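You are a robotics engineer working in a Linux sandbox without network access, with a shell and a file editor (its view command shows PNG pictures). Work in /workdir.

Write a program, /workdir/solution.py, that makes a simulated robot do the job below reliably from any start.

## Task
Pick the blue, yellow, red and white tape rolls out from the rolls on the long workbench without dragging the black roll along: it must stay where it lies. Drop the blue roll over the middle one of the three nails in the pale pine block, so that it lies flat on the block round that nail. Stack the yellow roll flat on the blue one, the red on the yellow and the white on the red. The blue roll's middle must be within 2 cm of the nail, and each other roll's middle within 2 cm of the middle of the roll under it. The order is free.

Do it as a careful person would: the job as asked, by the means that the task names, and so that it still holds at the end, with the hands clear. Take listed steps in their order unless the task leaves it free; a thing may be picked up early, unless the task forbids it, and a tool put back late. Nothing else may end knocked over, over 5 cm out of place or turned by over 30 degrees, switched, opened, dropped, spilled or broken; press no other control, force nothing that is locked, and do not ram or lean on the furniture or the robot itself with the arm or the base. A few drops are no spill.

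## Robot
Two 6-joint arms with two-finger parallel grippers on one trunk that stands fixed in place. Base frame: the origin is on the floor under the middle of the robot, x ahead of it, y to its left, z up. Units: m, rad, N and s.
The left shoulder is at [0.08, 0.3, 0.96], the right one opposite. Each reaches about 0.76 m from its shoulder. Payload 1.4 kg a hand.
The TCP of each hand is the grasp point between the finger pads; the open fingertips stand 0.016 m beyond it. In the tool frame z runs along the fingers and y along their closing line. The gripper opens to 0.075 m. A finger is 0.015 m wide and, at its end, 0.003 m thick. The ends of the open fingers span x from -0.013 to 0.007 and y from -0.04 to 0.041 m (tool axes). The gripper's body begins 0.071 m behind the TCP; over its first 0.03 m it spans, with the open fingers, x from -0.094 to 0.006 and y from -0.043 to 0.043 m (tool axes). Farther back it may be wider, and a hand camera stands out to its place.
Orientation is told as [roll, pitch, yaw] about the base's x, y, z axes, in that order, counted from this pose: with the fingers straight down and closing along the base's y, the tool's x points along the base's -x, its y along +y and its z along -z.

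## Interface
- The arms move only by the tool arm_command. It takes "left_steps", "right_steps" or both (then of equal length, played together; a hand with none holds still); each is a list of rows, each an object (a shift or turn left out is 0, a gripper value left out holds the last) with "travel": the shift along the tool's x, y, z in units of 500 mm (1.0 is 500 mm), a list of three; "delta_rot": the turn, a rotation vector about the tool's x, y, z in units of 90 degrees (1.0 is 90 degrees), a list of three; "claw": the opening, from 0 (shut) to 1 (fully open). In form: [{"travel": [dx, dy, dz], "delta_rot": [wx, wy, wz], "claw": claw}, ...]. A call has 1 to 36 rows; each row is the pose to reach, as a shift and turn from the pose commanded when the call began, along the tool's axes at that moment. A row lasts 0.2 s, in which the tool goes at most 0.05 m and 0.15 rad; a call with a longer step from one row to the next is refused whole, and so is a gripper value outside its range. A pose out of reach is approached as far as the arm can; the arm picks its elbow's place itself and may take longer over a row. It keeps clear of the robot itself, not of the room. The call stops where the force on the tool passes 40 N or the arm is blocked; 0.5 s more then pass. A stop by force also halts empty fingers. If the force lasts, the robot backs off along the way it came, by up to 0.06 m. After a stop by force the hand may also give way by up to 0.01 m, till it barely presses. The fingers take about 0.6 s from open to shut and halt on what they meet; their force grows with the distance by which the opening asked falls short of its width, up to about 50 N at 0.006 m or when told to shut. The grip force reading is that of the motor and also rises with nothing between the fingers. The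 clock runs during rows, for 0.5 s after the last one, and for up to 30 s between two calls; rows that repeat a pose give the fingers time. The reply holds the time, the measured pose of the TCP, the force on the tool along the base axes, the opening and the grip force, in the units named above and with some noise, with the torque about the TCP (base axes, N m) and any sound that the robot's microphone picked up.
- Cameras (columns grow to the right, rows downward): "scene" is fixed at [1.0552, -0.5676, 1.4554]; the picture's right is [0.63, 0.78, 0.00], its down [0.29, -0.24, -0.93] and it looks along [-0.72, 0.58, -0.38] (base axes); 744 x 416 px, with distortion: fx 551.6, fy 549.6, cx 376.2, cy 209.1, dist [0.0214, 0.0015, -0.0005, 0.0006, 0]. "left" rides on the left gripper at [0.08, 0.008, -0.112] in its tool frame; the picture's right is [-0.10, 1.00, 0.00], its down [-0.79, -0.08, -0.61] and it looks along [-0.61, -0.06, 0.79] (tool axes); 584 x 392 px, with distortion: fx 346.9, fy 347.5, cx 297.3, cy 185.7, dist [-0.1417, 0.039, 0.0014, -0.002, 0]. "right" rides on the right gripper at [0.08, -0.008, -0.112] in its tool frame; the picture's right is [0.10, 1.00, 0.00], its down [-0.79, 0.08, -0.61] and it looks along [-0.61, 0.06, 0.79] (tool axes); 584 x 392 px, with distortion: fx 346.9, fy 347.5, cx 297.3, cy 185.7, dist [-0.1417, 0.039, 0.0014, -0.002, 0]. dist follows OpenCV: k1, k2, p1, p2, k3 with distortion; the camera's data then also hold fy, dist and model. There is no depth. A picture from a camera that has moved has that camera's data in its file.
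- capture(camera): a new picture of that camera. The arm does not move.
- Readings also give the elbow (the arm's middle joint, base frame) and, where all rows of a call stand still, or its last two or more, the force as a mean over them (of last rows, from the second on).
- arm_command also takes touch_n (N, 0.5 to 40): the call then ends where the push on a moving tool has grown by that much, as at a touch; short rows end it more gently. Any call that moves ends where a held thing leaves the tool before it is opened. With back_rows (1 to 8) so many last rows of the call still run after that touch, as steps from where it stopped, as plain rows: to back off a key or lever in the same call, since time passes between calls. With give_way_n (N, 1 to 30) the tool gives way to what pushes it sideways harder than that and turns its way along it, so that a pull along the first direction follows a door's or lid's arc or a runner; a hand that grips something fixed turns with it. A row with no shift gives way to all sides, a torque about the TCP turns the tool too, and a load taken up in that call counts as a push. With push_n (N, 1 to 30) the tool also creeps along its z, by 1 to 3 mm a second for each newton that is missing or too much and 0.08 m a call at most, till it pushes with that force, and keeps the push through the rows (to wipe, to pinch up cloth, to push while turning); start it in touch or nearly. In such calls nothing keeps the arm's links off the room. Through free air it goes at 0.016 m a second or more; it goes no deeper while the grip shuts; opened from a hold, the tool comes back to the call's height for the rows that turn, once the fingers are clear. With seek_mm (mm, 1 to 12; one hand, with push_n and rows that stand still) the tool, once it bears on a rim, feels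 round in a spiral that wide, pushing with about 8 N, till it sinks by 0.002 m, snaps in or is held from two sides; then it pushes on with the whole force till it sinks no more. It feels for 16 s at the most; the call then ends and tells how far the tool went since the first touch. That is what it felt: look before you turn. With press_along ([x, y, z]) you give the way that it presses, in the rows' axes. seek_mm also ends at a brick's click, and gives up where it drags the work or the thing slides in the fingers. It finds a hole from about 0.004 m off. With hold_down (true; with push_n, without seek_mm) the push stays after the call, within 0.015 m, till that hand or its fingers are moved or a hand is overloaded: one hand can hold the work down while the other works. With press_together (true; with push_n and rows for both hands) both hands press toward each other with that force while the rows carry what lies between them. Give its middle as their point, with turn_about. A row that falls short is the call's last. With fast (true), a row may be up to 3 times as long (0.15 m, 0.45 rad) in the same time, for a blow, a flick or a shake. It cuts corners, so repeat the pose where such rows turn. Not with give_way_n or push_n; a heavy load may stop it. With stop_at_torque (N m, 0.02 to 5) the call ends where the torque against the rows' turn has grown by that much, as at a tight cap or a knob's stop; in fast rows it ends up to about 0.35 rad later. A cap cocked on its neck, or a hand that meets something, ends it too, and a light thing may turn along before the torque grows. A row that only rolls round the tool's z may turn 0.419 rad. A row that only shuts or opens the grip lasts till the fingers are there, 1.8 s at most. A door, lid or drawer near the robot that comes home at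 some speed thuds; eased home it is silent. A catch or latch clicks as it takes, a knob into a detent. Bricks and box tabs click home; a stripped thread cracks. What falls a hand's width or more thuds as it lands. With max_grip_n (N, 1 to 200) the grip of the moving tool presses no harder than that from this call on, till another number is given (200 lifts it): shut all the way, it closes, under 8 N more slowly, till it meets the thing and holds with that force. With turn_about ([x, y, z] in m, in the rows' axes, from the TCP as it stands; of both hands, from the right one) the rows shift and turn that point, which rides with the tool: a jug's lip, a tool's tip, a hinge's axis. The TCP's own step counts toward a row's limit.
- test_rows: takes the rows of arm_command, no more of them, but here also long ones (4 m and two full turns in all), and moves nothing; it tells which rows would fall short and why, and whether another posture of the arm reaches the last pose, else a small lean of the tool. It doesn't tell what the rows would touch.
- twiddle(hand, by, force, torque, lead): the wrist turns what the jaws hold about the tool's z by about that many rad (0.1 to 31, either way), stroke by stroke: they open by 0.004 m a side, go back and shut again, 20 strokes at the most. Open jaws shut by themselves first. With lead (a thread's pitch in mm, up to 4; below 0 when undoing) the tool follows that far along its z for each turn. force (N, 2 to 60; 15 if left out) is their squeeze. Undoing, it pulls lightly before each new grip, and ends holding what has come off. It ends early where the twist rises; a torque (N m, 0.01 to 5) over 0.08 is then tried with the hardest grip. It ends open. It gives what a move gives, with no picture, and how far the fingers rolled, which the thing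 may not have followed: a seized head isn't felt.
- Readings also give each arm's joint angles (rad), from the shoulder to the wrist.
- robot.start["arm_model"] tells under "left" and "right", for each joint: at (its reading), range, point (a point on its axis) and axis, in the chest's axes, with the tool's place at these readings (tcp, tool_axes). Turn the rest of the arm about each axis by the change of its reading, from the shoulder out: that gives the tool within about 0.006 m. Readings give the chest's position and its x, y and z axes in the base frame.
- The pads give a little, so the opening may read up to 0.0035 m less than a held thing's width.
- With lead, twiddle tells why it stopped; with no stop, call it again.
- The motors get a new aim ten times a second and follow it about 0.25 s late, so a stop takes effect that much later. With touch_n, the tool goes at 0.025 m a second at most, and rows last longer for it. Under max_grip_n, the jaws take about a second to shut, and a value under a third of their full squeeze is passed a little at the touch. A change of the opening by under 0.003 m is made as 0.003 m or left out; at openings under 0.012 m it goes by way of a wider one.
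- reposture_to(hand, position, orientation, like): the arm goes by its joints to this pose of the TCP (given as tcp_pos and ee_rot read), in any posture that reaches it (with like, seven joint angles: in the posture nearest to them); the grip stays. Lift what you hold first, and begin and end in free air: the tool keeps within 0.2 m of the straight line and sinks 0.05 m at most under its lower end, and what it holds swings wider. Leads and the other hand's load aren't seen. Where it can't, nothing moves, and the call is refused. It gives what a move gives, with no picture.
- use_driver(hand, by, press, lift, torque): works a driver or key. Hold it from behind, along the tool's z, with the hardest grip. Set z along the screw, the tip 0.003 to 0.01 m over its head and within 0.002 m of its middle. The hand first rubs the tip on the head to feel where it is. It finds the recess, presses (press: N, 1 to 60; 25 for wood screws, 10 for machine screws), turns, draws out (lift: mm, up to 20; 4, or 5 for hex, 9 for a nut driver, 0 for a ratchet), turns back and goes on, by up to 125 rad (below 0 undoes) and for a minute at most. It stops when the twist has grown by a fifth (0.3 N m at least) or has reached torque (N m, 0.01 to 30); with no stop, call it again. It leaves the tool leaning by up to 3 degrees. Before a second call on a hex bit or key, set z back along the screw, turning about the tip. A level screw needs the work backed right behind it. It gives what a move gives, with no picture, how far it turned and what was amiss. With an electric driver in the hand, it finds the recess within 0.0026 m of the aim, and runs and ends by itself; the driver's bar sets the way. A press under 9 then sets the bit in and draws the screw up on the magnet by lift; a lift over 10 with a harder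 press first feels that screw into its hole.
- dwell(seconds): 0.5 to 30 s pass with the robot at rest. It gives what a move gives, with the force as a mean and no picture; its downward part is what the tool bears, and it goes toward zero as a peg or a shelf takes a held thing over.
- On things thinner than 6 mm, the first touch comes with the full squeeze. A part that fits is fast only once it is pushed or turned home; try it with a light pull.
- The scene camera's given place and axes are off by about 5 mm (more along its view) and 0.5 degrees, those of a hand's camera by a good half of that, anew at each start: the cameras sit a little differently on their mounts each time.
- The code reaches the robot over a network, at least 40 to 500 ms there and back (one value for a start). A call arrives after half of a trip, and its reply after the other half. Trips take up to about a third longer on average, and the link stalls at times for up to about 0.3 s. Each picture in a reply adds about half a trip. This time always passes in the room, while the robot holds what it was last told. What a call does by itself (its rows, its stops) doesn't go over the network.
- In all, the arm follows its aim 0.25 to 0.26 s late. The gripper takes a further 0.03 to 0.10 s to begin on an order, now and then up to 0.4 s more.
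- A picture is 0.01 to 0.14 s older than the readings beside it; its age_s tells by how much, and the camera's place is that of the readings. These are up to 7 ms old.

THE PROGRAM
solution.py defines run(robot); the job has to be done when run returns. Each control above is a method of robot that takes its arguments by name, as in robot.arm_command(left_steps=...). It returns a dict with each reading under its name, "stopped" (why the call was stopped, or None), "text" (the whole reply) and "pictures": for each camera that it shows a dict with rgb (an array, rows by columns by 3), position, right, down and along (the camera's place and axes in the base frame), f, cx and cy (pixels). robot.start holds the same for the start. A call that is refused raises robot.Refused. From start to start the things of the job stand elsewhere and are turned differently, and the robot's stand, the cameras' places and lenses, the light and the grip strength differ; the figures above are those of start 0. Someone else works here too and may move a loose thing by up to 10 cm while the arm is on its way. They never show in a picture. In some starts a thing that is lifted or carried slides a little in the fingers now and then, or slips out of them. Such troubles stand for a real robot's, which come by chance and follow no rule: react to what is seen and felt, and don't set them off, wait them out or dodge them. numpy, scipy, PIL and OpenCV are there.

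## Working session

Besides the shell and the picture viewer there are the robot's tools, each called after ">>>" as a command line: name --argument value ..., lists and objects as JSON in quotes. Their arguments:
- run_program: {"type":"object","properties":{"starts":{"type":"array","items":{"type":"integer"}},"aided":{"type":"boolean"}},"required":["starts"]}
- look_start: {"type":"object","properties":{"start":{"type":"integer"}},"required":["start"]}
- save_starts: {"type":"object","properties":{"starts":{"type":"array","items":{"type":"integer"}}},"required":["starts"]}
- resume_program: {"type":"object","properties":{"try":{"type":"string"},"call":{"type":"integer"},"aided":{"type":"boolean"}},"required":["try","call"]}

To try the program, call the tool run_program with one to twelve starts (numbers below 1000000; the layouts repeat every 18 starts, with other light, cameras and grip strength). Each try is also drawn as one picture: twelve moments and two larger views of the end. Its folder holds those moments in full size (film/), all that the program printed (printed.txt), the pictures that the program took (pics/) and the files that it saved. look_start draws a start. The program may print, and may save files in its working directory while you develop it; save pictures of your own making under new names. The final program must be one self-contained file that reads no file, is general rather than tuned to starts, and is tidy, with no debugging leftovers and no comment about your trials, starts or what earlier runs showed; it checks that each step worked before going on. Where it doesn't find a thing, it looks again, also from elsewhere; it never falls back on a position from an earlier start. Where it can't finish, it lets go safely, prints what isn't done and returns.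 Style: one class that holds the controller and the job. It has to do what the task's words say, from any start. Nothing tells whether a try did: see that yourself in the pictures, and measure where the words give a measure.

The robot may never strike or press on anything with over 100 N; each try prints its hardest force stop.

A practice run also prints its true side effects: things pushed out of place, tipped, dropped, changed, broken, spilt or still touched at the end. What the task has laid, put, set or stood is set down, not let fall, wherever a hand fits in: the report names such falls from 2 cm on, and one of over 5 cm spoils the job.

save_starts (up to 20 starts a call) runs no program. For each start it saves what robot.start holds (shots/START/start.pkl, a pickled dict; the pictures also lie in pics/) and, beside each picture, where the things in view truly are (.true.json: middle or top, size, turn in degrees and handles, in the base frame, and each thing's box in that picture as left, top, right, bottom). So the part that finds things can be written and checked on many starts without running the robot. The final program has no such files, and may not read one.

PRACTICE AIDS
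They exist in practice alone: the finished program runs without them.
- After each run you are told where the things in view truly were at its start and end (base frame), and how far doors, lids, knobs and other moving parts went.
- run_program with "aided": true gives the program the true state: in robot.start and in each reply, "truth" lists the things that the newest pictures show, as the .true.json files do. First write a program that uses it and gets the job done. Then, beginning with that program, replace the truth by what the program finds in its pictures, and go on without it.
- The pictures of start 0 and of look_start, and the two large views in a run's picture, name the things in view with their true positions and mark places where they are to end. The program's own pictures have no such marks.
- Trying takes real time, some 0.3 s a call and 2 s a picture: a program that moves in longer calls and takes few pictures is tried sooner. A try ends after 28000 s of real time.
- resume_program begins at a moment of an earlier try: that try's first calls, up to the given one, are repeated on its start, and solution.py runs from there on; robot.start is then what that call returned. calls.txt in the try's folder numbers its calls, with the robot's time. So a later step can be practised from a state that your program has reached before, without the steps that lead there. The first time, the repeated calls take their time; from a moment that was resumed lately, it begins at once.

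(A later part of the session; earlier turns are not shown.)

```bash
cd /workdir && sed -n 800,1170p solution.py
```

```text
    def align(self, view, camera, names):
        """Corrects the camera by the one image shift that suits the outlines of all these things best."""
        offsets, shifts = span(36, 0.5), grid(span(24, 1), span(24, 1))
        points, normals, weights, strength = (np.concatenate(column) for column in zip(
            *[contour_profiles(view, name, self.things(), offsets, 1) for name in names]))
        if len(points) < 20:
            return
        middle = np.tile(points.mean(0), (2, 1))
        jacobian = np.zeros((2, STATE_SIZE))
        jacobian[:, SLOT[camera]] = camera_jacobian(view, middle, pixel_gradient(view, middle, np.eye(2)))
        spread = jacobian @ self.cov @ jacobian.T + 4 * np.eye(2)
        strength = cv2.blur(cv2.dilate(np.minimum(strength, 1).astype(np.float32), np.ones((1, 3), np.uint8)), (5, 1))
        index = np.round(2 * normals @ shifts.T).astype(int) + len(offsets) // 2
        surprise = (shifts @ np.linalg.inv(spread) * shifts).sum(1)
        scores = weights @ np.take_along_axis(strength, index, 1) - 1.5 * surprise
        self.state += self.cov @ jacobian.T @ np.linalg.solve(spread, shifts[scores.argmax()])
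        self.aim_view(view, camera)

    def spot(self, view, camera, name, scope):
        """Searches the view for a thing; returns its likely poses, each with a score.

        The scope is "unmoved", "expected", "nearby", "anywhere" on the bench, there and "tilted",
        or "slid" in the fingers.
        """
        things = self.things()
        if scope == "unmoved":
            return [(things[name], 1)]
        if scope == "slid":
            place, axes = self.tool_in(view, camera)
            offsets = self.held.offset * [1, 0, 1] + grid(span(0.024, 0.003), [0], span(0.024, 0.003))
            tilts = turn(np.outer(span(0.72, 0.12), axes[:, 1])) @ axes @ self.held.axis
            return [pair for axis in tilts for pair in search_roll(view, name, place + offsets @ axes.T, axis, things)]
        if scope == "tilted":
            tilts = grid(span(1.5, 0.25), span(1.5, 0.25), [0])
            axes = turn(tilts[np.linalg.norm(tilts, axis=1) < 1.65]) @ UP
            offsets = grid(span(0.012, 0.006), span(0.012, 0.006), span(0.048, 0.008))
            return [pair for pose, _ in self.spot(view, camera, name, "anywhere")[:2] for pair in search_tilted_roll(
                view, name, pose[:3] + offsets @ np.r_[view.axes.T[:2], [unit(pose[:3] - view.eye)]], axes, things)]
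        rough = self.cov[SLOT[camera], SLOT[camera]][0, 0] > 0.02 ** 2
        if scope == "anywhere":
            guess, spread = np.array([0.64, 0.03, 0, 0]), np.array([0.22, 0.52, 0.024 * rough])
        else:
            jacobian = self.middle_jacobian(view, camera, name)
            guess, spread = things[name][:4], 3 * np.sqrt(np.diag(jacobian @ self.cov @ jacobian.T))
            spread = np.clip(spread, [0.04, 0.04, 0.006] if scope == "nearby" else 0.006, 0.05)
        if name == "block":
            guess[2] = BENCH_Z + BLOCK[2] / 2
            return [search_block(view, guess, np.r_[spread, np.pi / 2 if scope == "anywhere" else 0.05 + 0.1 * rough])]
        if scope != "anywhere":
            middles = guess[:3] + grid(*[span(s, 0.003 + s / 12) for s in spread])
            return search_roll(view, name, middles, roll_axis(things[name]), things)
        heights = BENCH_Z + np.arange(0.004 - spread[2], 0.145, 0.006)
        middles = grid(guess[0] + span(spread[0], 0.006), guess[1] + span(spread[1], 0.006), heights)
        low = middles[:, 2] < BENCH_Z + 3 * ROLL_H + spread[2]
        over_block = np.linalg.norm(middles[:, :2] - self.thing("block")[:2], axis=1) < BLOCK[0] / 2 + 0.03
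        return search_roll(view, name, middles[low | over_block], UP, things, 3)

    def observe(self, view, camera, name, seek):
        """Finds one thing in the view and updates the filter; tells whether it was found.

        A roll that a search of the whole bench turns up with a poor fit counts only once another view agrees.
        """
        share, is_roll, held = self.visible_share(view, name), name != "block", self.holds(name)
        unproven = name in self.unproven
        seek = seek and (share > 0.35 or unproven or name not in self.known - self.doubted)
        faint, fair, good = (0.4, 0.5 if held else 0.62, 0.7) if is_roll else (0.25, 0.4, 0.55)
        scopes = {"unmoved": share > 0.25, "expected": share > 0.25,
                  "nearby": is_roll and not held and share > 0.4 and not unproven,
                  "anywhere": seek, "tilted": is_roll and seek and name in self.known, "slid": held and share > 0.5}
        before = best = self.state, self.cov, self.known
        best_quality, best_scope = 0, None

        def go_back(to):
            self.state, self.cov, self.known = (part.copy() for part in to)
            self.aim_view(view, camera)

        for scope in filter(scopes.get, scopes):
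            afresh, wide = scope not in ("unmoved", "expected"), scope in ("anywhere", "tilted")
            go_back(before)
            for pose, score in self.spot(view, camera, name, scope):
                if score < ((0.22 if is_roll else 1) if afresh else 0.1 + 0.3 * share):
                    continue
                go_back(before)
                if afresh:
                    self.put(name, pose, 0.1 if held or np.linalg.norm(pose[3:]) > 0.1 else 0.004)
                quality = self.fit(view, camera, name, pose[:3])
                if afresh:
                    sound = quality > max(fair, best_quality + 0.15 * (scope != best_scope))
                    sound = sound and self.telling(view, name, wide)
                else:
                    sound = quality > max(fair if unproven else faint, best_quality + 0.04)
                    sound = sound and (is_roll or block_score(view, self.thing(name)) > (1 if unproven else share / 2))
                if sound:
                    best, best_quality, best_scope = (self.state, self.cov, self.known), quality, scope
            if best_quality > (good if scope == "unmoved" or seek or held else fair - 0.04):
                break
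        go_back(best)
        if is_roll and best_scope in ("anywhere", "tilted") and best_quality < 0.82:
            self.unproven.add(name)
        elif best_scope:
            self.unproven.discard(name)
        return best_quality > 0 and name not in self.unproven

    def holds(self, name):
        return self.held is not None and self.held.name == name

    def tool_in(self, view, hand):
        axes = view.axes @ self.mount[hand][1].T
        return view.eye - axes @ self.mount[hand][0], axes

    def follow_held(self, view):
        """Enters the held roll where the hand has it."""
        place, axes = self.tool_in(view, self.held.hand)
        self.state[SLOT[self.held.name]] = np.r_[place + axes @ self.held.offset, tilt_of(axes @ self.held.axis)]
        self.loosen(self.held.name, [0.002] * 3 + [0.015] * 2)

    def observe_held(self, view):
        """Updates where the roll sits between the fingers; tells whether it was seen there."""
        held = self.held
        self.follow_held(view)
        error, cov = self.thing(held.hand), self.cov.copy()
        self.loosen(held.hand, [1e-5] * 6)
        unmasked = SimpleNamespace(**{**vars(view), "hand": np.zeros_like(view.hand)})
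        unmasked.colours = colour_maps(unmasked, self.wood[held.hand])
        found = self.observe(unmasked, held.hand, held.name, False)
        if found:
            place, axes = self.tool_in(view, held.hand)
            roll = self.thing(held.name)
            held.offset, held.axis = (roll[:3] - place) @ axes, roll_axis(roll) @ axes
        self.state[SLOT[held.hand]], self.cov = error, cov
        return found

    def look(self, camera, seek=()):
        """Takes a picture and updates all that it shows; things in seek are searched for anywhere."""
        view = self.view = self.take_view(camera)
        for name in self.known:
            self.drift(name, [0.0003, 0.0003, 0, 0.002] if name == "block" else [0.0003] * 3 + [0, 0])
        in_hand = {self.held.name} if self.held and self.held.hand == camera else set()
        seen = in_hand if in_hand and self.observe_held(view) else set()
        shares = {name: self.visible_share(view, name) for name in THINGS if name not in in_hand}
        landmarks = [name for name in shares if shares[name] > 0.25 and name not in self.unproven]
        if landmarks:
            self.align(view, camera, landmarks)
        order = sorted(shares, key=lambda name: (name in self.unproven, -shares[name] / (1 + (name == "block"))))
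        seen = seen | {name for name in order if self.observe(view, camera, name, name in seek)}
        if in_hand:
            self.follow_held(view)
        self.doubted = (self.doubted | {name for name in THINGS if self.visible_share(view, name) > 0.6}) - seen
        return seen

    def distrust_block(self):
        """Takes it that the block may have been moved, with the rolls on it."""
        self.doubted |= {"block", *filter(self.in_place, ORDER)}
        self.unproven |= {"block"} & self.known

    def scene_hints(self, names):
        """Rough places of things from the fixed camera, which is too far off to rely on for the rolls."""
        view = self.take_view("scene")
        if "block" in names and self.observe(view, "scene", "block", True):
            self.drift("block", [0.003, 0.003, 0, 0.01])
        found = [pair for name in RADIUS if name in names for pair in self.spot(view, "scene", name, "anywhere")[:1]]
        return [pose[:3] for pose, score in sorted(found, key=lambda f: -f[1]) if score > 0.33]

    def check_block(self):
        """Makes sure with the fixed camera that the bare block lies where it did, and keeps that camera true to it.

        The farther off that camera is, and the more moves it has reported, the more clearly it has to show one.
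        """
        if self.in_place(ORDER[0]):
            return
        view, block = self.take_view("scene"), self.thing("block")
        here, here_score = polish_block(view, block)
        there, score = search_block(view, block, [0.11, 0.11, 0, np.pi / 2])
        apart = np.linalg.norm(np.r_[there[:2] - block[:2], 0.1 * np.sin(there[3] - block[3])])
        needed = np.interp(np.linalg.norm(block[:3] - view.eye), [1.1, 1.4], [0.8, 1.15]) + 0.2 * self.block_moves
        if score > max(here_score + 0.25, needed) and apart > 0.012:
            self.block_moves += 1
            self.put("block", there)
            self.loosen("block", [0.004, 0.004, 0.0005, 0.03])
            self.doubted.add("block")
            raise Setback("the block has been moved")
        if here_score > 0.7:
            self.state[SLOT["scene"]][3:] += 0.7 * (block - here)[:3]

    def measure_edge(self):
        line, score = search_bench_edge(self.view)
        if score > 0.6:
            self.edge_lines.append(line)
            self.edge = np.median(self.edge_lines, 0)

    # ------------------------------------------------------------------------------ moving

    def true_pose(self, hand):
        """Where the tool truly is: its reading, corrected by what its camera has seen."""
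        (given_eye, given_axes), (eye, eye_axes), error = self.given_mount[hand], self.mount[hand], self.thing(hand)
        place, axes = self.read_pose(hand)
        true_axes = axes @ given_axes @ turn(error[:3]) @ eye_axes.T
        return place + axes @ given_eye + error[3:] - true_axes @ eye, true_axes

    def as_read(self, hand, places, axes):
        """The readings at which the tool truly has these poses."""
        (given_eye, given_axes), (eye, eye_axes), error = self.given_mount[hand], self.mount[hand], self.thing(hand)
        read_axes = axes @ eye_axes @ turn(error[:3]).T @ given_axes.T
        return places + axes @ eye - error[3:] - read_axes @ given_eye, read_axes

    def slack(self, hand, places, axes):
        return reach_slack(self.base[hand], *self.as_read(hand, places, axes))

    def azimuth(self, hand, place):
        return np.arctan2(place[1] - self.base[hand][1], place[0] - self.base[hand][0])

    def move(self, hand, poses, step=0.035, fine=False):
        """Leads the tool through these true poses, drawn in where they lie out of reach.

        A fine move allows for how far the tool trails its aim.
        """
        aims, shift, twist = [self.aim[hand]], np.zeros(3), np.eye(3)
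        if fine and np.linalg.norm(self.trail(hand)) < 0.025:
            shift, twist = self.trail(hand), aims[0][1] @ self.read_pose(hand)[1].T
        for pose in poses:
            (start, start_axes), (place, axes) = aims[-1], self.as_read(hand, *pose)
            place, axes = place + shift, twist @ axes
            place += unit(self.base[hand] - place) * np.clip(-1.2 * reach_slack(self.base[hand], place, axes), 0, 0.03)
            way, spin = place - start, turn_vector(axes @ start_axes.T)
            count = 1 + int(max(np.linalg.norm(way) / step, np.linalg.norm(spin) / 0.12))
            aims += [(start + way * k / count, turn(spin * k / count) @ start_axes) for k in range(1, count + 1)]
        for first in range(1, len(aims), 36):
            origin, frame = self.aim[hand]
            part = aims[first:first + 36]
            rows = [{"travel": ((place - origin) @ frame / 0.5).tolist(),
                     "delta_rot": (turn_vector(frame.T @ axes) / (np.pi / 2)).tolist()} for place, axes in part]
            self.command(hand, rows, part[-1])
        if (np.abs(self.trail(hand) - UP * USUAL_SAG) > USUAL_TRAIL).any():
            self.nudge(hand, -self.trail(hand))
            self.distrust_block()
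            raise Setback(f"something holds the {hand} hand back")

    def command(self, hand, rows, aim, **options):
        self.reading = self.robot.arm_command(**{hand + "_steps": rows}, **options)
        stop = self.reading["stopped"]
        if not stop and "out of reach" in self.reading["text"]:
            self.reading, stop = self.robot.dwell(seconds=2), "out of reach"
        self.aim[hand] = self.read_pose(hand) if stop else aim
        if stop:
            raise Setback(f"the {hand} arm was stopped: {stop}")

    def trail(self, hand):
        """The way from the tool's reading to its aim."""
        return self.aim[hand][0] - self.read_pose(hand)[0]

    def set_claw(self, hand, *claws, **options):
        self.command(hand, [{"claw": claw} for claw in claws], self.aim[hand], **options)

    def nudge(self, hand, shift):
        place, axes = self.aim[hand]
        shares = np.linspace(0, 1, 2 + int(np.linalg.norm(shift) / 0.025))[1:]
        rows = [{"travel": (share * shift @ axes / 0.5).tolist()} for share in shares]
        self.command(hand, rows, (place + shift, axes))

    def miss(self, hand, place):
        return place - self.true_pose(hand)[0]

    def settle(self, hand, place, axes, within):
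        """Makes up for the joints' friction till the tool is at the place; tells whether it had to move.

        The tolerances count ahead, sideways and up.
        """
        frame, trail = turn(UP * np.arctan2(axes[1, 2], axes[0, 2])), self.trail(hand)
        for count in range(5):
            miss = self.miss(hand, place) @ frame
            if (np.abs(miss) < within).all():
                break
            shift = np.clip(miss * [0.7, 1, 0.8], -0.01, 0.01) * (np.abs(miss) > np.multiply(within, [1, 0.4, 0.6]))
            self.nudge(hand, frame @ shift)
            if (np.abs((self.trail(hand) - trail) @ frame) > FRICTION_PLAY).any():
                self.nudge(hand, trail - self.trail(hand))
                raise Setback(f"something is in the way of the {hand} hand")
        return count > 0

    def touch_down(self, hand, place):
        """Lowers the tool to a place, and leaves it bearing on nothing; returns the height that it stays above."""
        trail = self.trail(hand)
        for _ in range(5):
            miss = self.miss(hand, place)
            if miss[2] > -0.002:
                break
            aside = 0.7 * miss[:2] * (np.linalg.norm(miss[:2]) > 0.003 and miss[2] < -0.004)
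            self.nudge(hand, np.r_[np.clip(aside, -0.004, 0.004), max(miss[2], -0.005)])
        gap, pressed = -self.miss(hand, place)[2], (trail - self.trail(hand))[2]
        if pressed > 0.008:
            self.nudge(hand, UP * (pressed - 0.004))
        return gap

    def obstacles(self, *without):
        """What a hand keeps clear of; for a block that has gone astray, that is all the room in which it may lie."""
        return self.things(*without) | {"zone": self.thing(name) for name in self.unproven & {"block"}}

    def travel(self, hand, place, axes):
        """Goes to a true pose along a way that rises and draws back as far as needed to keep clear."""
        start, start_axes = self.true_pose(hand)
        spin = turn_vector(axes @ start_axes.T)
        shares = np.linspace(0, 1, 2 + int(max(np.linalg.norm(place - start) / 0.02, np.linalg.norm(spin) / 0.1)))
        line = (start + np.outer(shares, place - start))[:, None, None]
        detours = np.arange(10)[:, None] * 0.016
        places = line + detours[:, None] * UP + detours * unit((self.base[hand] - line) * [1, 1, 0])
        frames = np.broadcast_to((turn(np.outer(shares, spin)) @ start_axes)[:, None, None], places.shape + (3,))
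        held = self.held if self.held and self.held.hand == hand else None
        shape = np.r_[HAND_SHAPE, roll_shape(held.name, held.offset, held.axis)] if held else HAND_SHAPE
        room = clearances(shape, places, frames, self.obstacles(held and held.name)).min(-1)
        out = np.linalg.norm((places - self.base[hand])[..., :2], axis=-1)
        slack = np.minimum(self.slack(hand, places, frames), out - 0.24)
        lack = np.maximum(0.022 - room, 0) + np.maximum(0.012 - slack, 0)
        if held:
            lack += np.maximum(self.edge[0] + self.edge[1] * places[..., 1] + 0.05 - places[..., 0], 0) / 3
        way = cheapest_way(places, 1 + (lack / 0.005) ** 2 + 500 * ((room < 0.001) | (slack < 0)))
        places, frames = places.reshape(-1, 3)[way], frames.reshape(-1, 3, 3)[way]
        self.move(hand, list(zip(places[1:], frames[1:])))

    def park_pose(self, hand):
        return self.base[hand] + [0.32, 0, 0.15], lean_axes(0, 0.5)

    def unfold(self):
        """Raises both hands from before the bench to above it."""
        for hand in HANDS:
            self.move(hand, [(self.base[hand] + [0.26, 0, 0.03], lean_axes(0, 0.17)),
                             (self.base[hand] + [0.28, 0, 0.13], lean_axes(0, 0.38)), self.park_pose(hand)], 0.045)
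        return True

    def take_hand(self, hand):
        """Parks the other hand if it is out."""
        if self.active not in (None, hand):
            self.travel(self.active, *self.park_pose(self.active))
        self.active = hand

    def view_pose(self, hand, target, distance, swerve=0.0):
        """The nearest and most upright clear pose from which the hand's camera has the target in view."""
        leans, distances = grid(LEANS, distance + np.arange(12) * 0.025).T
        axes = lean_axes(self.azimuth(hand, target) + swerve + 0 * leans, leans)
        places = target - np.einsum("nij,nj->ni", axes, np.outer(distances, SIGHT_LINE) + self.mount[hand][0])
        room = clearances(HAND_SHAPE, places, axes, self.obstacles()).min(-1)
        lack = np.maximum(0.04 - room, 0) + np.maximum(0.012 - self.slack(hand, places, axes), 0)
        best = np.argmin(100 * lack + distances + 0.25 * leans)
        return places[best], axes[best]

    def look_at(self, hand, target, distance, seek=(), swerve=0.0):
        self.take_hand(hand)
        self.travel(hand, *self.view_pose(hand, target, distance, swerve))
        return self.look(hand, seek)

    def viewpoints(self, missing):
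        """Ever more places to look from for the missing things: hand, target and distance."""
        for distance in (0.3, 0.38):
            for name in [name for name in THINGS if name in missing & self.known]:
                target = np.r_[self.thing(name)[:2], min(self.thing(name)[2], BENCH_Z + 0.08)]
                ways = {hand: np.linalg.norm(target - self.base[hand]) - 0.1 * (hand == self.active) for hand in HANDS}
                for hand in sorted(ways, key=ways.get):
                    if name in missing:
                        yield hand, target, distance
            self.take_hand(None)
            targets = self.scene_hints(missing) + [self.thing(name)[:3] for name in missing & self.known & {"block"}]
            for target in targets + [np.array([self.edge[0] + 0.1, y, BENCH_Z]) for y in (0.1, -0.1, 0.3, -0.3)]:
                for hand in HANDS:
                    if np.linalg.norm(target - self.base[hand]) < 0.8:
                        yield hand, target, distance

    def find(self, names):
        """Looks till all these things have been seen afresh; a roll that stays hidden is left for later."""
        missing = set(names)
        for hand, target, distance in self.viewpoints(missing):
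            missing -= self.look_at(hand, target, distance, missing)
            if not missing:
```

```bash
cd /workdir && sed -n 1170,1520p solution.py
```

```text
            if not missing:
                return
        if "block" in missing:
            raise Impasse("the block can't be found")
        self.known -= missing & set(ORDER)
        self.doubted -= missing

    def study(self, name):
        """Looks closely at a roll with each hand that is near enough."""
        for hand in HANDS:
            if np.linalg.norm(self.thing(name)[:3] - self.base[hand]) < 0.8:
                self.look_at(hand, self.thing(name)[:3], 0.22, {name})
        self.studied = True

    def survey(self):
        """Finds the bench's edge and all things, and learns each hand's pose error on the way."""
        hints = self.scene_hints(("block",) + ORDER[:3])
        places = hints[:1] + [self.thing("block")[:3]] * ("block" in self.known)
        middle = np.mean(places, 0) if places else np.array([0.58, 0, 0])
        target = np.array([min(middle[0], 0.6) - 0.03, middle[1], BENCH_Z + 0.02])
        seen = set()
        for hand in HANDS:
            seen |= self.look_at(hand, target, 0.38, set(THINGS) - seen)
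            self.measure_edge()
            if seen - {"block"}:
                heap = np.mean([self.thing(name)[:3] for name in seen - {"block"}], 0)
                seen |= self.look_at(hand, heap, 0.28, set(THINGS) - seen)
                self.measure_edge()
        self.doubted = set(THINGS) - seen
        return True

    # ------------------------------------------------------------------------------ planning

    def ease(self, hand, places, axes, obstacles, rise):
        """How well (1: with room to spare, 0: just) the hand can grip or let go at these poses."""
        room = [(clearances(HAND_SHAPE, places - back * axes[..., 2], axes, obstacles) / HAND_SHAPE[:, 4]).min(-1)
                for back in (0, 0.025, 0.055, STAND_OFF)]
        slack = [self.slack(hand, places + UP * up, axes) / 0.022 for up in (0, rise)]
        sight = 0.5 + 0.5 * ramp((places + axes @ self.mount[hand][0])[..., 2] - BENCH_Z, -0.005, 0.01)
        return np.minimum.reduce(room + slack + [sight])

    def grips(self, roll, obstacles, rise=LIFT):
        """For each hand and lean, the ease of the best grip of a roll that lies so, and its heading."""
        leans, swerves = np.meshgrid(LEANS, SWERVES, indexing="ij")
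        eases, headings = [], []
        for hand in HANDS:
            heading = self.azimuth(hand, roll) + swerves
            ease = self.ease(hand, *grip_poses(roll, heading, leans), obstacles, rise) - 0.1 * np.abs(swerves)
            eases.append(ease.max(1))
            headings.append(heading[0, ease.argmax(1)])
        return np.array(eases), np.array(headings)

    def seat(self, name):
        """Where a roll of the stack belongs, and how far above that it has to pass to get there."""
        level = ORDER.index(name)
        nail = nail_feet(self.thing("block"))[1]
        under = self.thing(ORDER[level - 1]) if level and self.in_place(ORDER[level - 1]) else None
        middle = nail + UP * (level + 0.5) * ROLL_H if under is None else under[:3] + UP * ROLL_H
        return np.r_[middle, 0, 0], max(NAIL_H - level * ROLL_H, 0) + 0.012

    def in_place(self, name):
        """Whether this roll, and each one under it, lies flat where it belongs."""
        level, roll = ORDER.index(name), self.thing(name)
        if name not in self.known or self.holds(name) or (level and not self.in_place(ORDER[level - 1])):
            return False
        off = roll - self.seat(name)[0]
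        return np.linalg.norm(off[:2]) < 0.013 and abs(off[2]) < 0.006 and np.linalg.norm(off[3:]) < 0.12

    def free_spots(self, name, middle, spread):
        """Places for this roll along a stretch of the bench's edge, with nothing else close by."""
        xs, ys = grid([0.06, 0.09], middle + span(spread, 0.03)).T
        spots = np.c_[self.edge[0] + self.edge[1] * ys + xs, ys, np.full(len(ys), BENCH_Z + ROLL_H / 2), 0 * ys, 0 * ys]
        rooms = [distance_to(spots[:, :3], *item) for item in self.obstacles(name).items() if item[0] != "bench"]
        return spots[np.min(rooms, 0) >= RADIUS[name] + 0.02]

    def plan(self, name, aside=False):
        """The best next transfer of a roll: onto the stack if that is easy, else to a spot from where it is."""
        obstacles = self.things(name)
        picks, headings = self.grips(self.thing(name), obstacles)
        picks -= 0.1 * np.abs(LEANS - 0.75)
        for earlier in self.attempts:
            if earlier.name == name:
                picks[HANDS.index(earlier.hand)] -= 0.1 * ramp(np.abs(LEANS - earlier.lean), 0.15, 0)
        seat, rise = self.seat(name)
        puts = self.grips(seat, obstacles, rise)[0]

        def transfer(ends, spot, later):
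            costs = risk(picks) + risk(ends)
            i, j = np.unravel_index(costs.argmin(), costs.shape)
            return SimpleNamespace(name=name, hand=HANDS[i], lean=LEANS[j], heading=headings[i, j], spot=spot,
                                   ease=min(picks[i, j], ends[i, j]), cost=costs[i, j] + later)

        options = [] if aside else [transfer(puts, None, 0)]
        if aside or options[0].cost > risk(picks.max()) + RELAY_COST:
            for spot in self.free_spots(name, self.thing(name)[1], 0.27):
                there = self.grips(spot, obstacles)[0]
                detour = RELAY_COST + 0.2 * np.linalg.norm(spot[:3] - self.thing(name)[:3])
                options.append(transfer(there, spot, detour + (risk(there) + risk(puts)).min()))
        if not options:
            raise Impasse(f"there is no free spot for the {name} roll")
        return min(options, key=lambda option: option.cost)

    def covering(self, name):
        """The rolls that lie on this one, the highest first."""
        roll = self.thing(name)
        above = [other for other in RADIUS if other in self.known and self.thing(other)[2] > roll[2] + ROLL_H / 2
                 and np.linalg.norm(self.thing(other)[:2] - roll[:2]) < RADIUS[name] + RADIUS[other] - 0.003]
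        return sorted(above, key=lambda other: -self.thing(other)[2])

    def next_plan(self, name):
        """The transfer that brings this roll nearer to its seat; that may be one of a roll in its way."""
        if self.covering(name):
            return self.plan(self.covering(name)[0], aside=True)
        plan = self.plan(name)
        if plan.ease < 0.45:
            best = self.grips(self.thing(name), self.things(name))[0].max()
            for other in ORDER[ORDER.index(name) + 1:]:
                if self.grips(self.thing(name), self.things(name, other))[0].max() > best + 0.2:
                    plan = max(plan, self.plan(other, aside=True), key=lambda option: option.ease)
        return plan

    # ------------------------------------------------------------------------------ handling

    def pick(self, plan):
        name, hand = plan.name, plan.hand
        planned = self.things()
        self.attempts.append(plan)
        self.take_hand(hand)

        def grip_pose(back):
            place, axes = grip_poses(self.thing(name), plan.heading, plan.lean)
            return place - back * axes[:, 2], axes

        def check():
            self.drift(name, [0.002] * 3 + [0, 0])
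            if name not in self.look(hand) and self.visible_share(self.view, name) > 0.35:
                self.doubted.add(name)
                raise Setback(f"the {name} roll isn't where it was")
            for other in planned.keys() - {"bench"}:
                gone = other in self.doubted - {"block"} and len(self.attempts) < 3
                if gone or np.linalg.norm(self.thing(other)[:3] - planned[other][:3]) > 0.012:
                    raise Setback(f"the {other} one has moved")

        self.travel(hand, *grip_pose(STAND_OFF))
        self.check_block()
        check()
        self.move(hand, [grip_pose(0.058)], 0.012, fine=True)
        check()
        self.move(hand, [grip_pose(0.03)], 0.008, fine=True)
        self.settle(hand, *grip_pose(0.03), [0.006, 0.0012, 0.004])
        check()
        self.move(hand, [grip_pose(-0.001)], 0.006, fine=True)
        self.settle(hand, *grip_pose(0), GRIP_TOLERANCE)
        for _ in range(3):
            check()
            if not self.settle(hand, *grip_pose(0), 1.3 * GRIP_TOLERANCE):
                break
        with suppress(Setback):
            self.set_claw(hand, 0, 0, max_grip_n=6)
        self.set_claw(hand, 0, max_grip_n=200)
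        if not 0.8 < self.reading[hand + "_opening"] / (2 * RADIUS[name]) < 1.12:
            raise Setback(f"the fingers missed the {name} roll")
        place, axes = self.true_pose(hand)
        roll = self.thing(name)
        self.held = SimpleNamespace(
            name=name, hand=hand, offset=(roll[:3] - place) @ axes * [1, 0, 1], axis=roll_axis(roll) @ axes,
            spot=plan.spot, origin=roll * [1, 1, 1, 0, 0], tried=[], setbacks=0)
        self.lift(hand)
        self.check_hold()

    def lift(self, hand):
        """Raises the tool straight up by a roll's height, and by up to as much again as far as the arm reaches."""
        place, axes = self.true_pose(hand)
        heights = LIFT + np.linspace(0.003, LIFT, 7)
        reached = self.slack(hand, place + self.trail(hand) + np.outer(heights, UP), axes) > 0.004
        self.move(hand, [(place + UP * heights[reached].max(initial=heights[0]), axes)], 0.006, fine=True)

    def grips_roll(self):
        return self.held is not None and self.reading[self.held.hand + "_opening"] > RADIUS[self.held.name]

    def check_hold(self):
        """Looks at the held roll, and at the roll that it is to lie on."""
        held = self.held
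        if not self.grips_roll():
            raise Setback(f"the {held.name} roll has slipped out of the fingers")
        missed = {name for name in set(RADIUS) - self.look(held.hand) if self.visible_share(self.view, name) > 0.35}
        if held.name in missed and held.setbacks < 3:
            raise Setback(f"the {held.name} roll doesn't sit in the fingers as it did")
        for under in ORDER[:ORDER.index(held.name)][-1:] * (held.spot is None):
            if (under in missed and self.alarms < 2) or not self.in_place(under):
                self.alarms += 1
                self.doubted.add(under)
                self.distrust_block()
                raise Setback(f"the {under} roll isn't where it was")

    def goal(self, spot):
        """Where the held roll is to lie, on a spot or else on the stack, and how high it has to pass."""
        return self.seat(self.held.name) if spot is None else (spot, LIFT)

    def put_poses(self, spot, headings, tips, above):
        """Tool poses that have the held roll this far above its goal, flat but for a slight tip."""
        axis = self.held.axis
        ahead = unit(np.array([0, 0, 1]) - axis * axis[2])
        axes = lean_axes(headings, tips) @ TOOL_DOWN @ np.array([ahead, np.cross(axis, ahead), axis])
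        heights = above + RADIUS[self.held.name] * np.abs(tips)
        return self.goal(spot)[0][:3] + np.multiply.outer(heights, UP) - axes @ self.held.offset, axes

    def put_ease(self, spot, headings, tips):
        poses = self.put_poses(spot, headings, tips, 0)
        return self.ease(self.held.hand, *poses, self.obstacles(self.held.name), self.goal(spot)[1])

    def best_put(self, spot):
        """The best way to lay the held roll at its goal: its ease, its heading and its tip."""
        swerves, tips = grid(SWERVES, TIPS).T
        headings = self.azimuth(self.held.hand, self.goal(spot)[0]) + swerves
        eases = self.put_ease(spot, headings, tips) - 0.1 * np.abs(swerves)
        best = np.argmin(risk(eases) + 4 * np.abs(tips))
        return eases[best], headings[best], tips[best]

    def spare_spot(self):
        """A near spot, free or where it came from, on which the held roll can be set down."""
        held, place = self.held, self.true_pose(self.held.hand)[0]
        spots = np.r_[self.free_spots(held.name, (place + self.base[held.hand])[1] / 2, 0.42), [held.origin]]
        eases, _, tips = np.array([self.best_put(spot) for spot in spots]).T
        costs = risk(eases) + 4 * np.abs(tips) + np.linalg.norm(spots[:, :3] - place, axis=1)
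        for spot in held.tried:
            costs += 0.15 * (np.linalg.norm(spots - spot, axis=1) < 0.05)
        held.tried.append(spots[costs.argmin()])
        return held.tried[-1]

    def put_down(self):
        held, hand = self.held, self.held.hand
        if self.best_put(held.spot)[0] < 0.05:
            held.spot = self.spare_spot()
        ease, heading, tip = self.best_put(held.spot)
        rise = self.goal(held.spot)[1]

        def pose(above):
            return self.put_poses(held.spot, heading, tip, above)

        def check():
            self.check_hold()
            if self.put_ease(held.spot, heading, tip) < min(ease - 0.3, 0.15) and held.setbacks < 3:
                raise Setback(f"the {held.name} roll, as it is held now, can't be laid down that way")

        self.travel(hand, *pose(rise + 0.004))
        self.check_block()
        for _ in range(3):
            check()
            if not self.settle(hand, *pose(rise), [0.004, 0.004, 0.009]):
                break
        self.move(hand, [pose(0.007)], 0.006, fine=True)
        check()
        self.settle(hand, *pose(0.007), [0.003, 0.003, 0.009])
        if self.touch_down(hand, pose(0)[0]) > 0.008 and held.setbacks < 3:
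            raise Setback(f"the {held.name} roll doesn't come down on its place")
        self.attempts = []
        self.let_go(hand)

    def let_go(self, hand):
        """Opens the fingers and draws them back the way they point."""
        place, axes = self.true_pose(hand)
        if self.held:
            self.put(self.held.name, place + axes @ self.held.offset)
            self.doubted |= {self.held.name} | set(THINGS) - self.known
        self.held, self.studied = None, False
        self.set_claw(hand, 1, 1)
        self.move(hand, [(place + UP * 0.003, axes), (place - 0.06 * axes[:, 2] + UP * 0.006, axes)], 0.01, fine=True)
        self.look(hand)

    def recover(self):
        """Brings the working hand into the clear after a setback, and decides where a held roll goes now."""
        hand, held = self.active, self.held
        if hand is None:
            return
        if held:
            held.setbacks += 1
            self.set_claw(hand, 0, 0)
        if not self.grips_roll():
            self.let_go(hand)
            return
        place, axes = self.true_pose(hand)
        self.move(hand, [(place + UP * 0.012 - 0.006 * axes[:, 2], axes)], 0.01, fine=True)
        under = ORDER[:ORDER.index(held.name)]
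        stack_sound = not self.doubted & {"block", *under} and all(map(self.in_place, under))
        if held.setbacks > 2 or (held.spot is None and not stack_sound):
            held.spot = self.spare_spot()

    # ------------------------------------------------------------------------------ the job

    def step(self):
        """Does the next thing that is needed; tells whether the job was found done."""
        if self.held:
            self.put_down()
        elif self.doubted:
            self.find(self.doubted)
        elif not self.in_place(ORDER[-1]):
            name = next(name for name in ORDER if not self.in_place(name))
            if name not in self.known:
                raise Impasse(f"the {name} roll can't be found")
            plan = self.next_plan(name)
            if plan.ease < 0.3 and not self.studied:
                self.study(name)
            elif plan.ease < 0.05:
                raise Impasse(f"no hand has the room and the reach to move the {name} roll")
            else:
                self.pick(plan)
        else:
            self.find(THINGS)
            self.take_hand(None)
            return self.in_place(ORDER[-1])
        return False

    def wind_up(self):
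        """Sets down what is held and parks the hand; tells whether that is done."""
        if self.held:
            self.held.spot = self.spare_spot()
            self.put_down()
        self.take_hand(None)
        return True

    def persist(self, step, tries):
        """Repeats a step till it reports success, and recovers from each setback on the way."""
        trouble = False
        for _ in range(tries):
            try:
                if trouble:
                    trouble = False
                    self.recover()
                if step():
                    return
            except (Setback, self.robot.Refused) as setback:
                print("Setback:", setback)
                trouble = True
        raise Impasse("there were too many setbacks")

    def work(self):
        try:
            self.persist(self.unfold, 3)
            self.persist(self.survey, 3)
            self.persist(self.step, 45)
            print("Done: the four rolls are stacked round the middle nail.")
        except Impasse as impasse:
            undone = [name for name in ORDER if "block" not in self.known or not self.in_place(name)]
            print(f"Not done, as {impasse}.  Rolls not in their place: {', '.join(undone) or 'none known'}.")
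            with suppress(Impasse):
                self.persist(self.wind_up, 4)


def run(robot):
    TapeStacker(robot).work()
```

```bash
cd /workdir && ls runs | tail -30; ls runs | wc -l; ls runs/$(ls runs | tail -1); cat build.sh; cat ends.py | head -40; tail -5 src/b_zplan.py; head -5 src/c_sight.py
```

```text
037_start502
037_start509
037_start516
037_start519
037_start554
037_start822742
038_start116108
038_start178210
038_start260442
038_start260733
038_start331922
038_start397084
038_start482838
038_start490159
038_start56423
038_start634849
038_start718205
038_start924453
039_start146838
039_start149231
039_start443897
039_start489022
039_start500703
039_start553386
039_start693401
039_start698648
039_start711250
039_start829705
039_start850786
039_start89528
168
calls.txt
film
film.png
pics
printed.txt
solution.py
#!/bin/sh
cd /workdir
if [ "$1" = dev ]; then cat src/*.py dev_tail.py faults_${2:-none}.py > solution.py; else cat src/*.py | grep -v '# dev$' > solution.py; fi
python3 -m py_compile solution.py
import cv2,glob,sys,numpy as np
ims=[]
for d in sorted(glob.glob(f'/workdir/runs/{sys.argv[1]}_start*')):
    im=cv2.imread(sorted(glob.glob(d+'/film/*'))[-1]);im=cv2.resize(im,(480,300))
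    cv2.putText(im,d.split('start')[-1],(4,14),0,.5,(255,255,255),1);ims.append(im)
while len(ims)%4: ims.append(ims[0]*0)
cv2.imwrite('/workdir/pics/ends_%s.png'%sys.argv[1],np.vstack([np.hstack(ims[i:i+4]) for i in range(0,len(ims),4)]))
    before = dijkstra(coo_matrix((weights, (a, b)), (costs.size,) * 2), indices=0, return_predecessors=True)[1]
    way = [index[-1, 0, 0]]
    while way[-1]:
        way.append(before[way[-1]])
    return way[::-1]

# ---------------------------------------------------------------------------------- the robot and its job

class TapeStacker:
    def __init__(self, robot):
```

```bash
cd /workdir && grep -h "Setback" runs/0[2-3]*/printed.txt | sed 's/[0-9.]\+//g' | sort | uniq -c | sort -rn | head -40; ls t_*.py
```

```text
     85 Setback: the left arm was stopped: held back
     67 Setback: the left arm was stopped: out of reach
     32 Setback: the right arm was stopped: held back
     25 Setback: the block has been moved
     14 Setback: the yellow roll isn't where it was
     10 Setback: the blue roll isn't where it was
      7 Setback: the red roll isn't where it was
      5 Setback: the white roll isn't where it was
      5 Setback: the red roll, as it is held now, can't be laid down that way
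      5 Setback: the blue roll, as it is held now, can't be laid down that way
      3 Setback: the yellow roll doesn't sit in the fingers as it did
      3 Setback: the white roll, as it is held now, can't be laid down that way
      3 Setback: the red roll doesn't sit in the fingers as it did
      3 Setback: the blue one has moved
      3 Setback: the black one has moved
      2 Setback: the yellow roll, as it is held now, can't be laid down that way
      2 Setback: the yellow one has moved
      2 Setback: the red one has moved
      1 Setback: the white one has moved
      1 Setback: the left arm was stopped: stopped in row  (left hand): the held thing left the tool; the commanded pose is now the measured one
      1 Setback: something holds the left hand back
t_b523.py
t_bm.py
t_cast.py
t_cast2.py
t_cast3.py
t_col.py
t_col2.py
t_d2.py
t_d3.py
t_drift.py
t_edge.py
t_grip.py
t_h.py
t_h2.py
t_lift.py
t_look.py
t_mirage.py
t_mirage2.py
t_mv.py
t_nudge.py
t_one.py
t_or.py
t_p2.py
t_p3.py
t_plan.py
t_s1.py
t_scene.py
t_slide.py
t_slide2.py
t_slide3.py
t_sp.py
t_survey.py
t_track.py
t_v2.py
t_vis.py
t_x.py
```

```bash
cd /workdir && head -3 src/c_sight.py | cat -A | cut -c1-60; tail -2 src/b_zplan.py | cat -A | cut -c1-60; 
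python3 - <<'E'
p='/workdir/src/c_sight.py'
s=open(p).read()
s='\n\n'+s.lstrip('\n')
open(p,'w').write(s)
E
./build.sh && diff old/solution_final_038.py solution.py; awk 'length>120' solution.py | wc -l; grep -nE "truth|open\(|note\(|pickle|# dev" solution.py; md5sum solution.py
python3 - <<'E'
import glob,re,numpy as np,os
used={int(re.search(r'start(\d+)',d).group(1)) for d in glob.glob('/workdir/runs/*start*')}|{int(os.path.basename(d)) for d in glob.glob('/workdir/shots/*') if os.path.basename(d).isdigit()}
rng=np.random.default_rng(40)
lay=list(rng.permutation(18))+list(rng.permutation(18))
s=[int(rng.integers(1000,55000)*18+l) for l in lay]
assert not set(s)&used
print(s[:12]);print(s[12:24]);print(s[24:])
E
```

```text
$
# ----------------------------------------------------------
$
        way.append(before[way[-1]])$
    return way[::-1]$
657a658
> 
679c680
<         self.attempts, self.alarms, self.studied = [], 0, False
---
>         self.attempts, self.alarms, self.block_moves, self.studied = [], 0, 0, False
964c965,968
<         """Makes sure with the fixed camera that the bare block lies where it did, and keeps that camera true to it."""
---
>         """Makes sure with the fixed camera that the bare block lies where it did, and keeps that camera true to it.
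> 
>         The farther off that camera is, and the more moves it has reported, the more clearly it has to show one.
>         """
971c975,977
<         if score > max(here_score + 0.25, 0.8) and apart > 0.012:
---
>         needed = np.interp(np.linalg.norm(block[:3] - view.eye), [1.1, 1.4], [0.8, 1.15]) + 0.2 * self.block_moves
>         if score > max(here_score + 0.25, needed) and apart > 0.012:
>             self.block_moves += 1
0
5938c9256da5548627340dccb2fedf68  solution.py
[486592, 545169, 872447, 387469, 807605, 437577, 750465, 368554, 738241, 284822, 79920, 621316]
[348781, 279767, 721794, 424904, 976826, 516246, 818875, 313418, 764792, 342889, 794997, 253876]
[193374, 274727, 755834, 238901, 424290, 302115, 608791, 702988, 70197, 158482, 977417, 619692]
```

>>> run_program --starts '[829705]'

```text
start 829705: the program ran to its end; ended at 183 s after 135 calls; force stops 0; side effects: none; picture: runs/040_start829705/film.png
truly, at the start (base frame, m): tape roll middle [0.56, 0.088, 0.977], turned -180.0 degrees; pine block middle [0.566, -0.114, 0.96], turned -126.0 degrees; tape roll middle [0.555, 0.08, 0.958], turned 180.0 degrees; tape roll middle [0.604, 0.065, 0.939], turned -180.0 degrees; tape roll middle [0.549, 0.055, 0.939], turned -180.0 degrees; tape roll middle [0.57, 0.13, 0.939], turned -180.0 degrees; bench vice spindle handle middle [0.332, 0.695, 0.966], turned to -0.0 degrees (shut 0.0, open 4320.0); hex key middle [0.683, -0.315, 0.706], turned -89.0 degrees; hex key middle [0.683, -0.436, 0.706], turned -92.0 degrees; hex key drawer middle [0.699, -0.41, 0.72], slid to 0.0 (shut 0.0, open 0.296); bench vice moving jaw middle [0.47, 0.695, 1.025], slid to -0.0 (shut 0.0, open 0.072)
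truly, at the end (base frame, m): tape roll middle [0.564, -0.116, 0.999], turned 168.0 degrees; pine block middle [0.566, -0.114, 0.96], turned -126.0 degrees; tape roll middle [0.562, -0.115, 1.018], turned 167.0 degrees; tape roll middle [0.565, -0.121, 1.037], turned 171.0 degrees; tape roll middle [0.565, -0.121, 1.056], turned 168.0 degrees; third started nail middle [0.525, -0.171, 0.995], slid to 0.0 (shut 0.0, open 0.023); tape roll middle [0.57, 0.13, 0.939], turned 180.0 degrees; first started nail middle [0.607, -0.057, 0.995], slid to 0.0 (shut 0.0, open 0.023); flat file middle [0.737, 0.25, 0.943], turned -89.0 degrees; bench vice moving jaw middle [0.47, 0.695, 1.025], slid to -0.0 (shut 0.0, open 0.072); bench vice spindle handle middle [0.332, 0.695, 0.966], turned to -0.0 degrees (shut 0.0, open 4320.0)
truly, parts that move: bench vice spindle handle turns from 0 (shut) to 4320 (open) degrees: -0 at the start, -0 to -0 on the way, -0 at the end; hex key drawer slides from 0 (shut) to 296 (open) mm: 0 at the start, 0 to 0 on the way, 0 at the end; bench vice moving jaw slides from 0 (shut) to 72 (open) mm: -0 at the start, -0 to -0 on the way, -0 at the end; bench vice swivel body turns from -45 (shut) to 45 (open) degrees: 0 at the start, 0 to 0 on the way, 0 at the end; third started nail slides from 0 (shut) to 23 (open) mm: 0 at the start, 0 to 0 on the way, 0 at the end; first started nail slides from 0 (shut) to 23 (open) mm: 0 at the start, 0 to 0 on the way, 0 at the end; second started nail slides from 0 (shut) to 23 (open) mm: 0 at the start, 0 to 0 on the way, 0 at the end; second slotted screw turns from 0 (shut) to 720 (open) degrees: 0 at the start, 0 to 0 on the way, 0 at the end
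Done: the four rolls are stacked round the middle nail.
```

```bash
cd /workdir && md5sum solution.py && ls runs | tail -3 && cp solution.py old/solution_final_040.py && rm -rf old/src_040 && cp -r src old/src_040
```

```text
5938c9256da5548627340dccb2fedf68  solution.py
039_start850786
039_start89528
040_start829705
```

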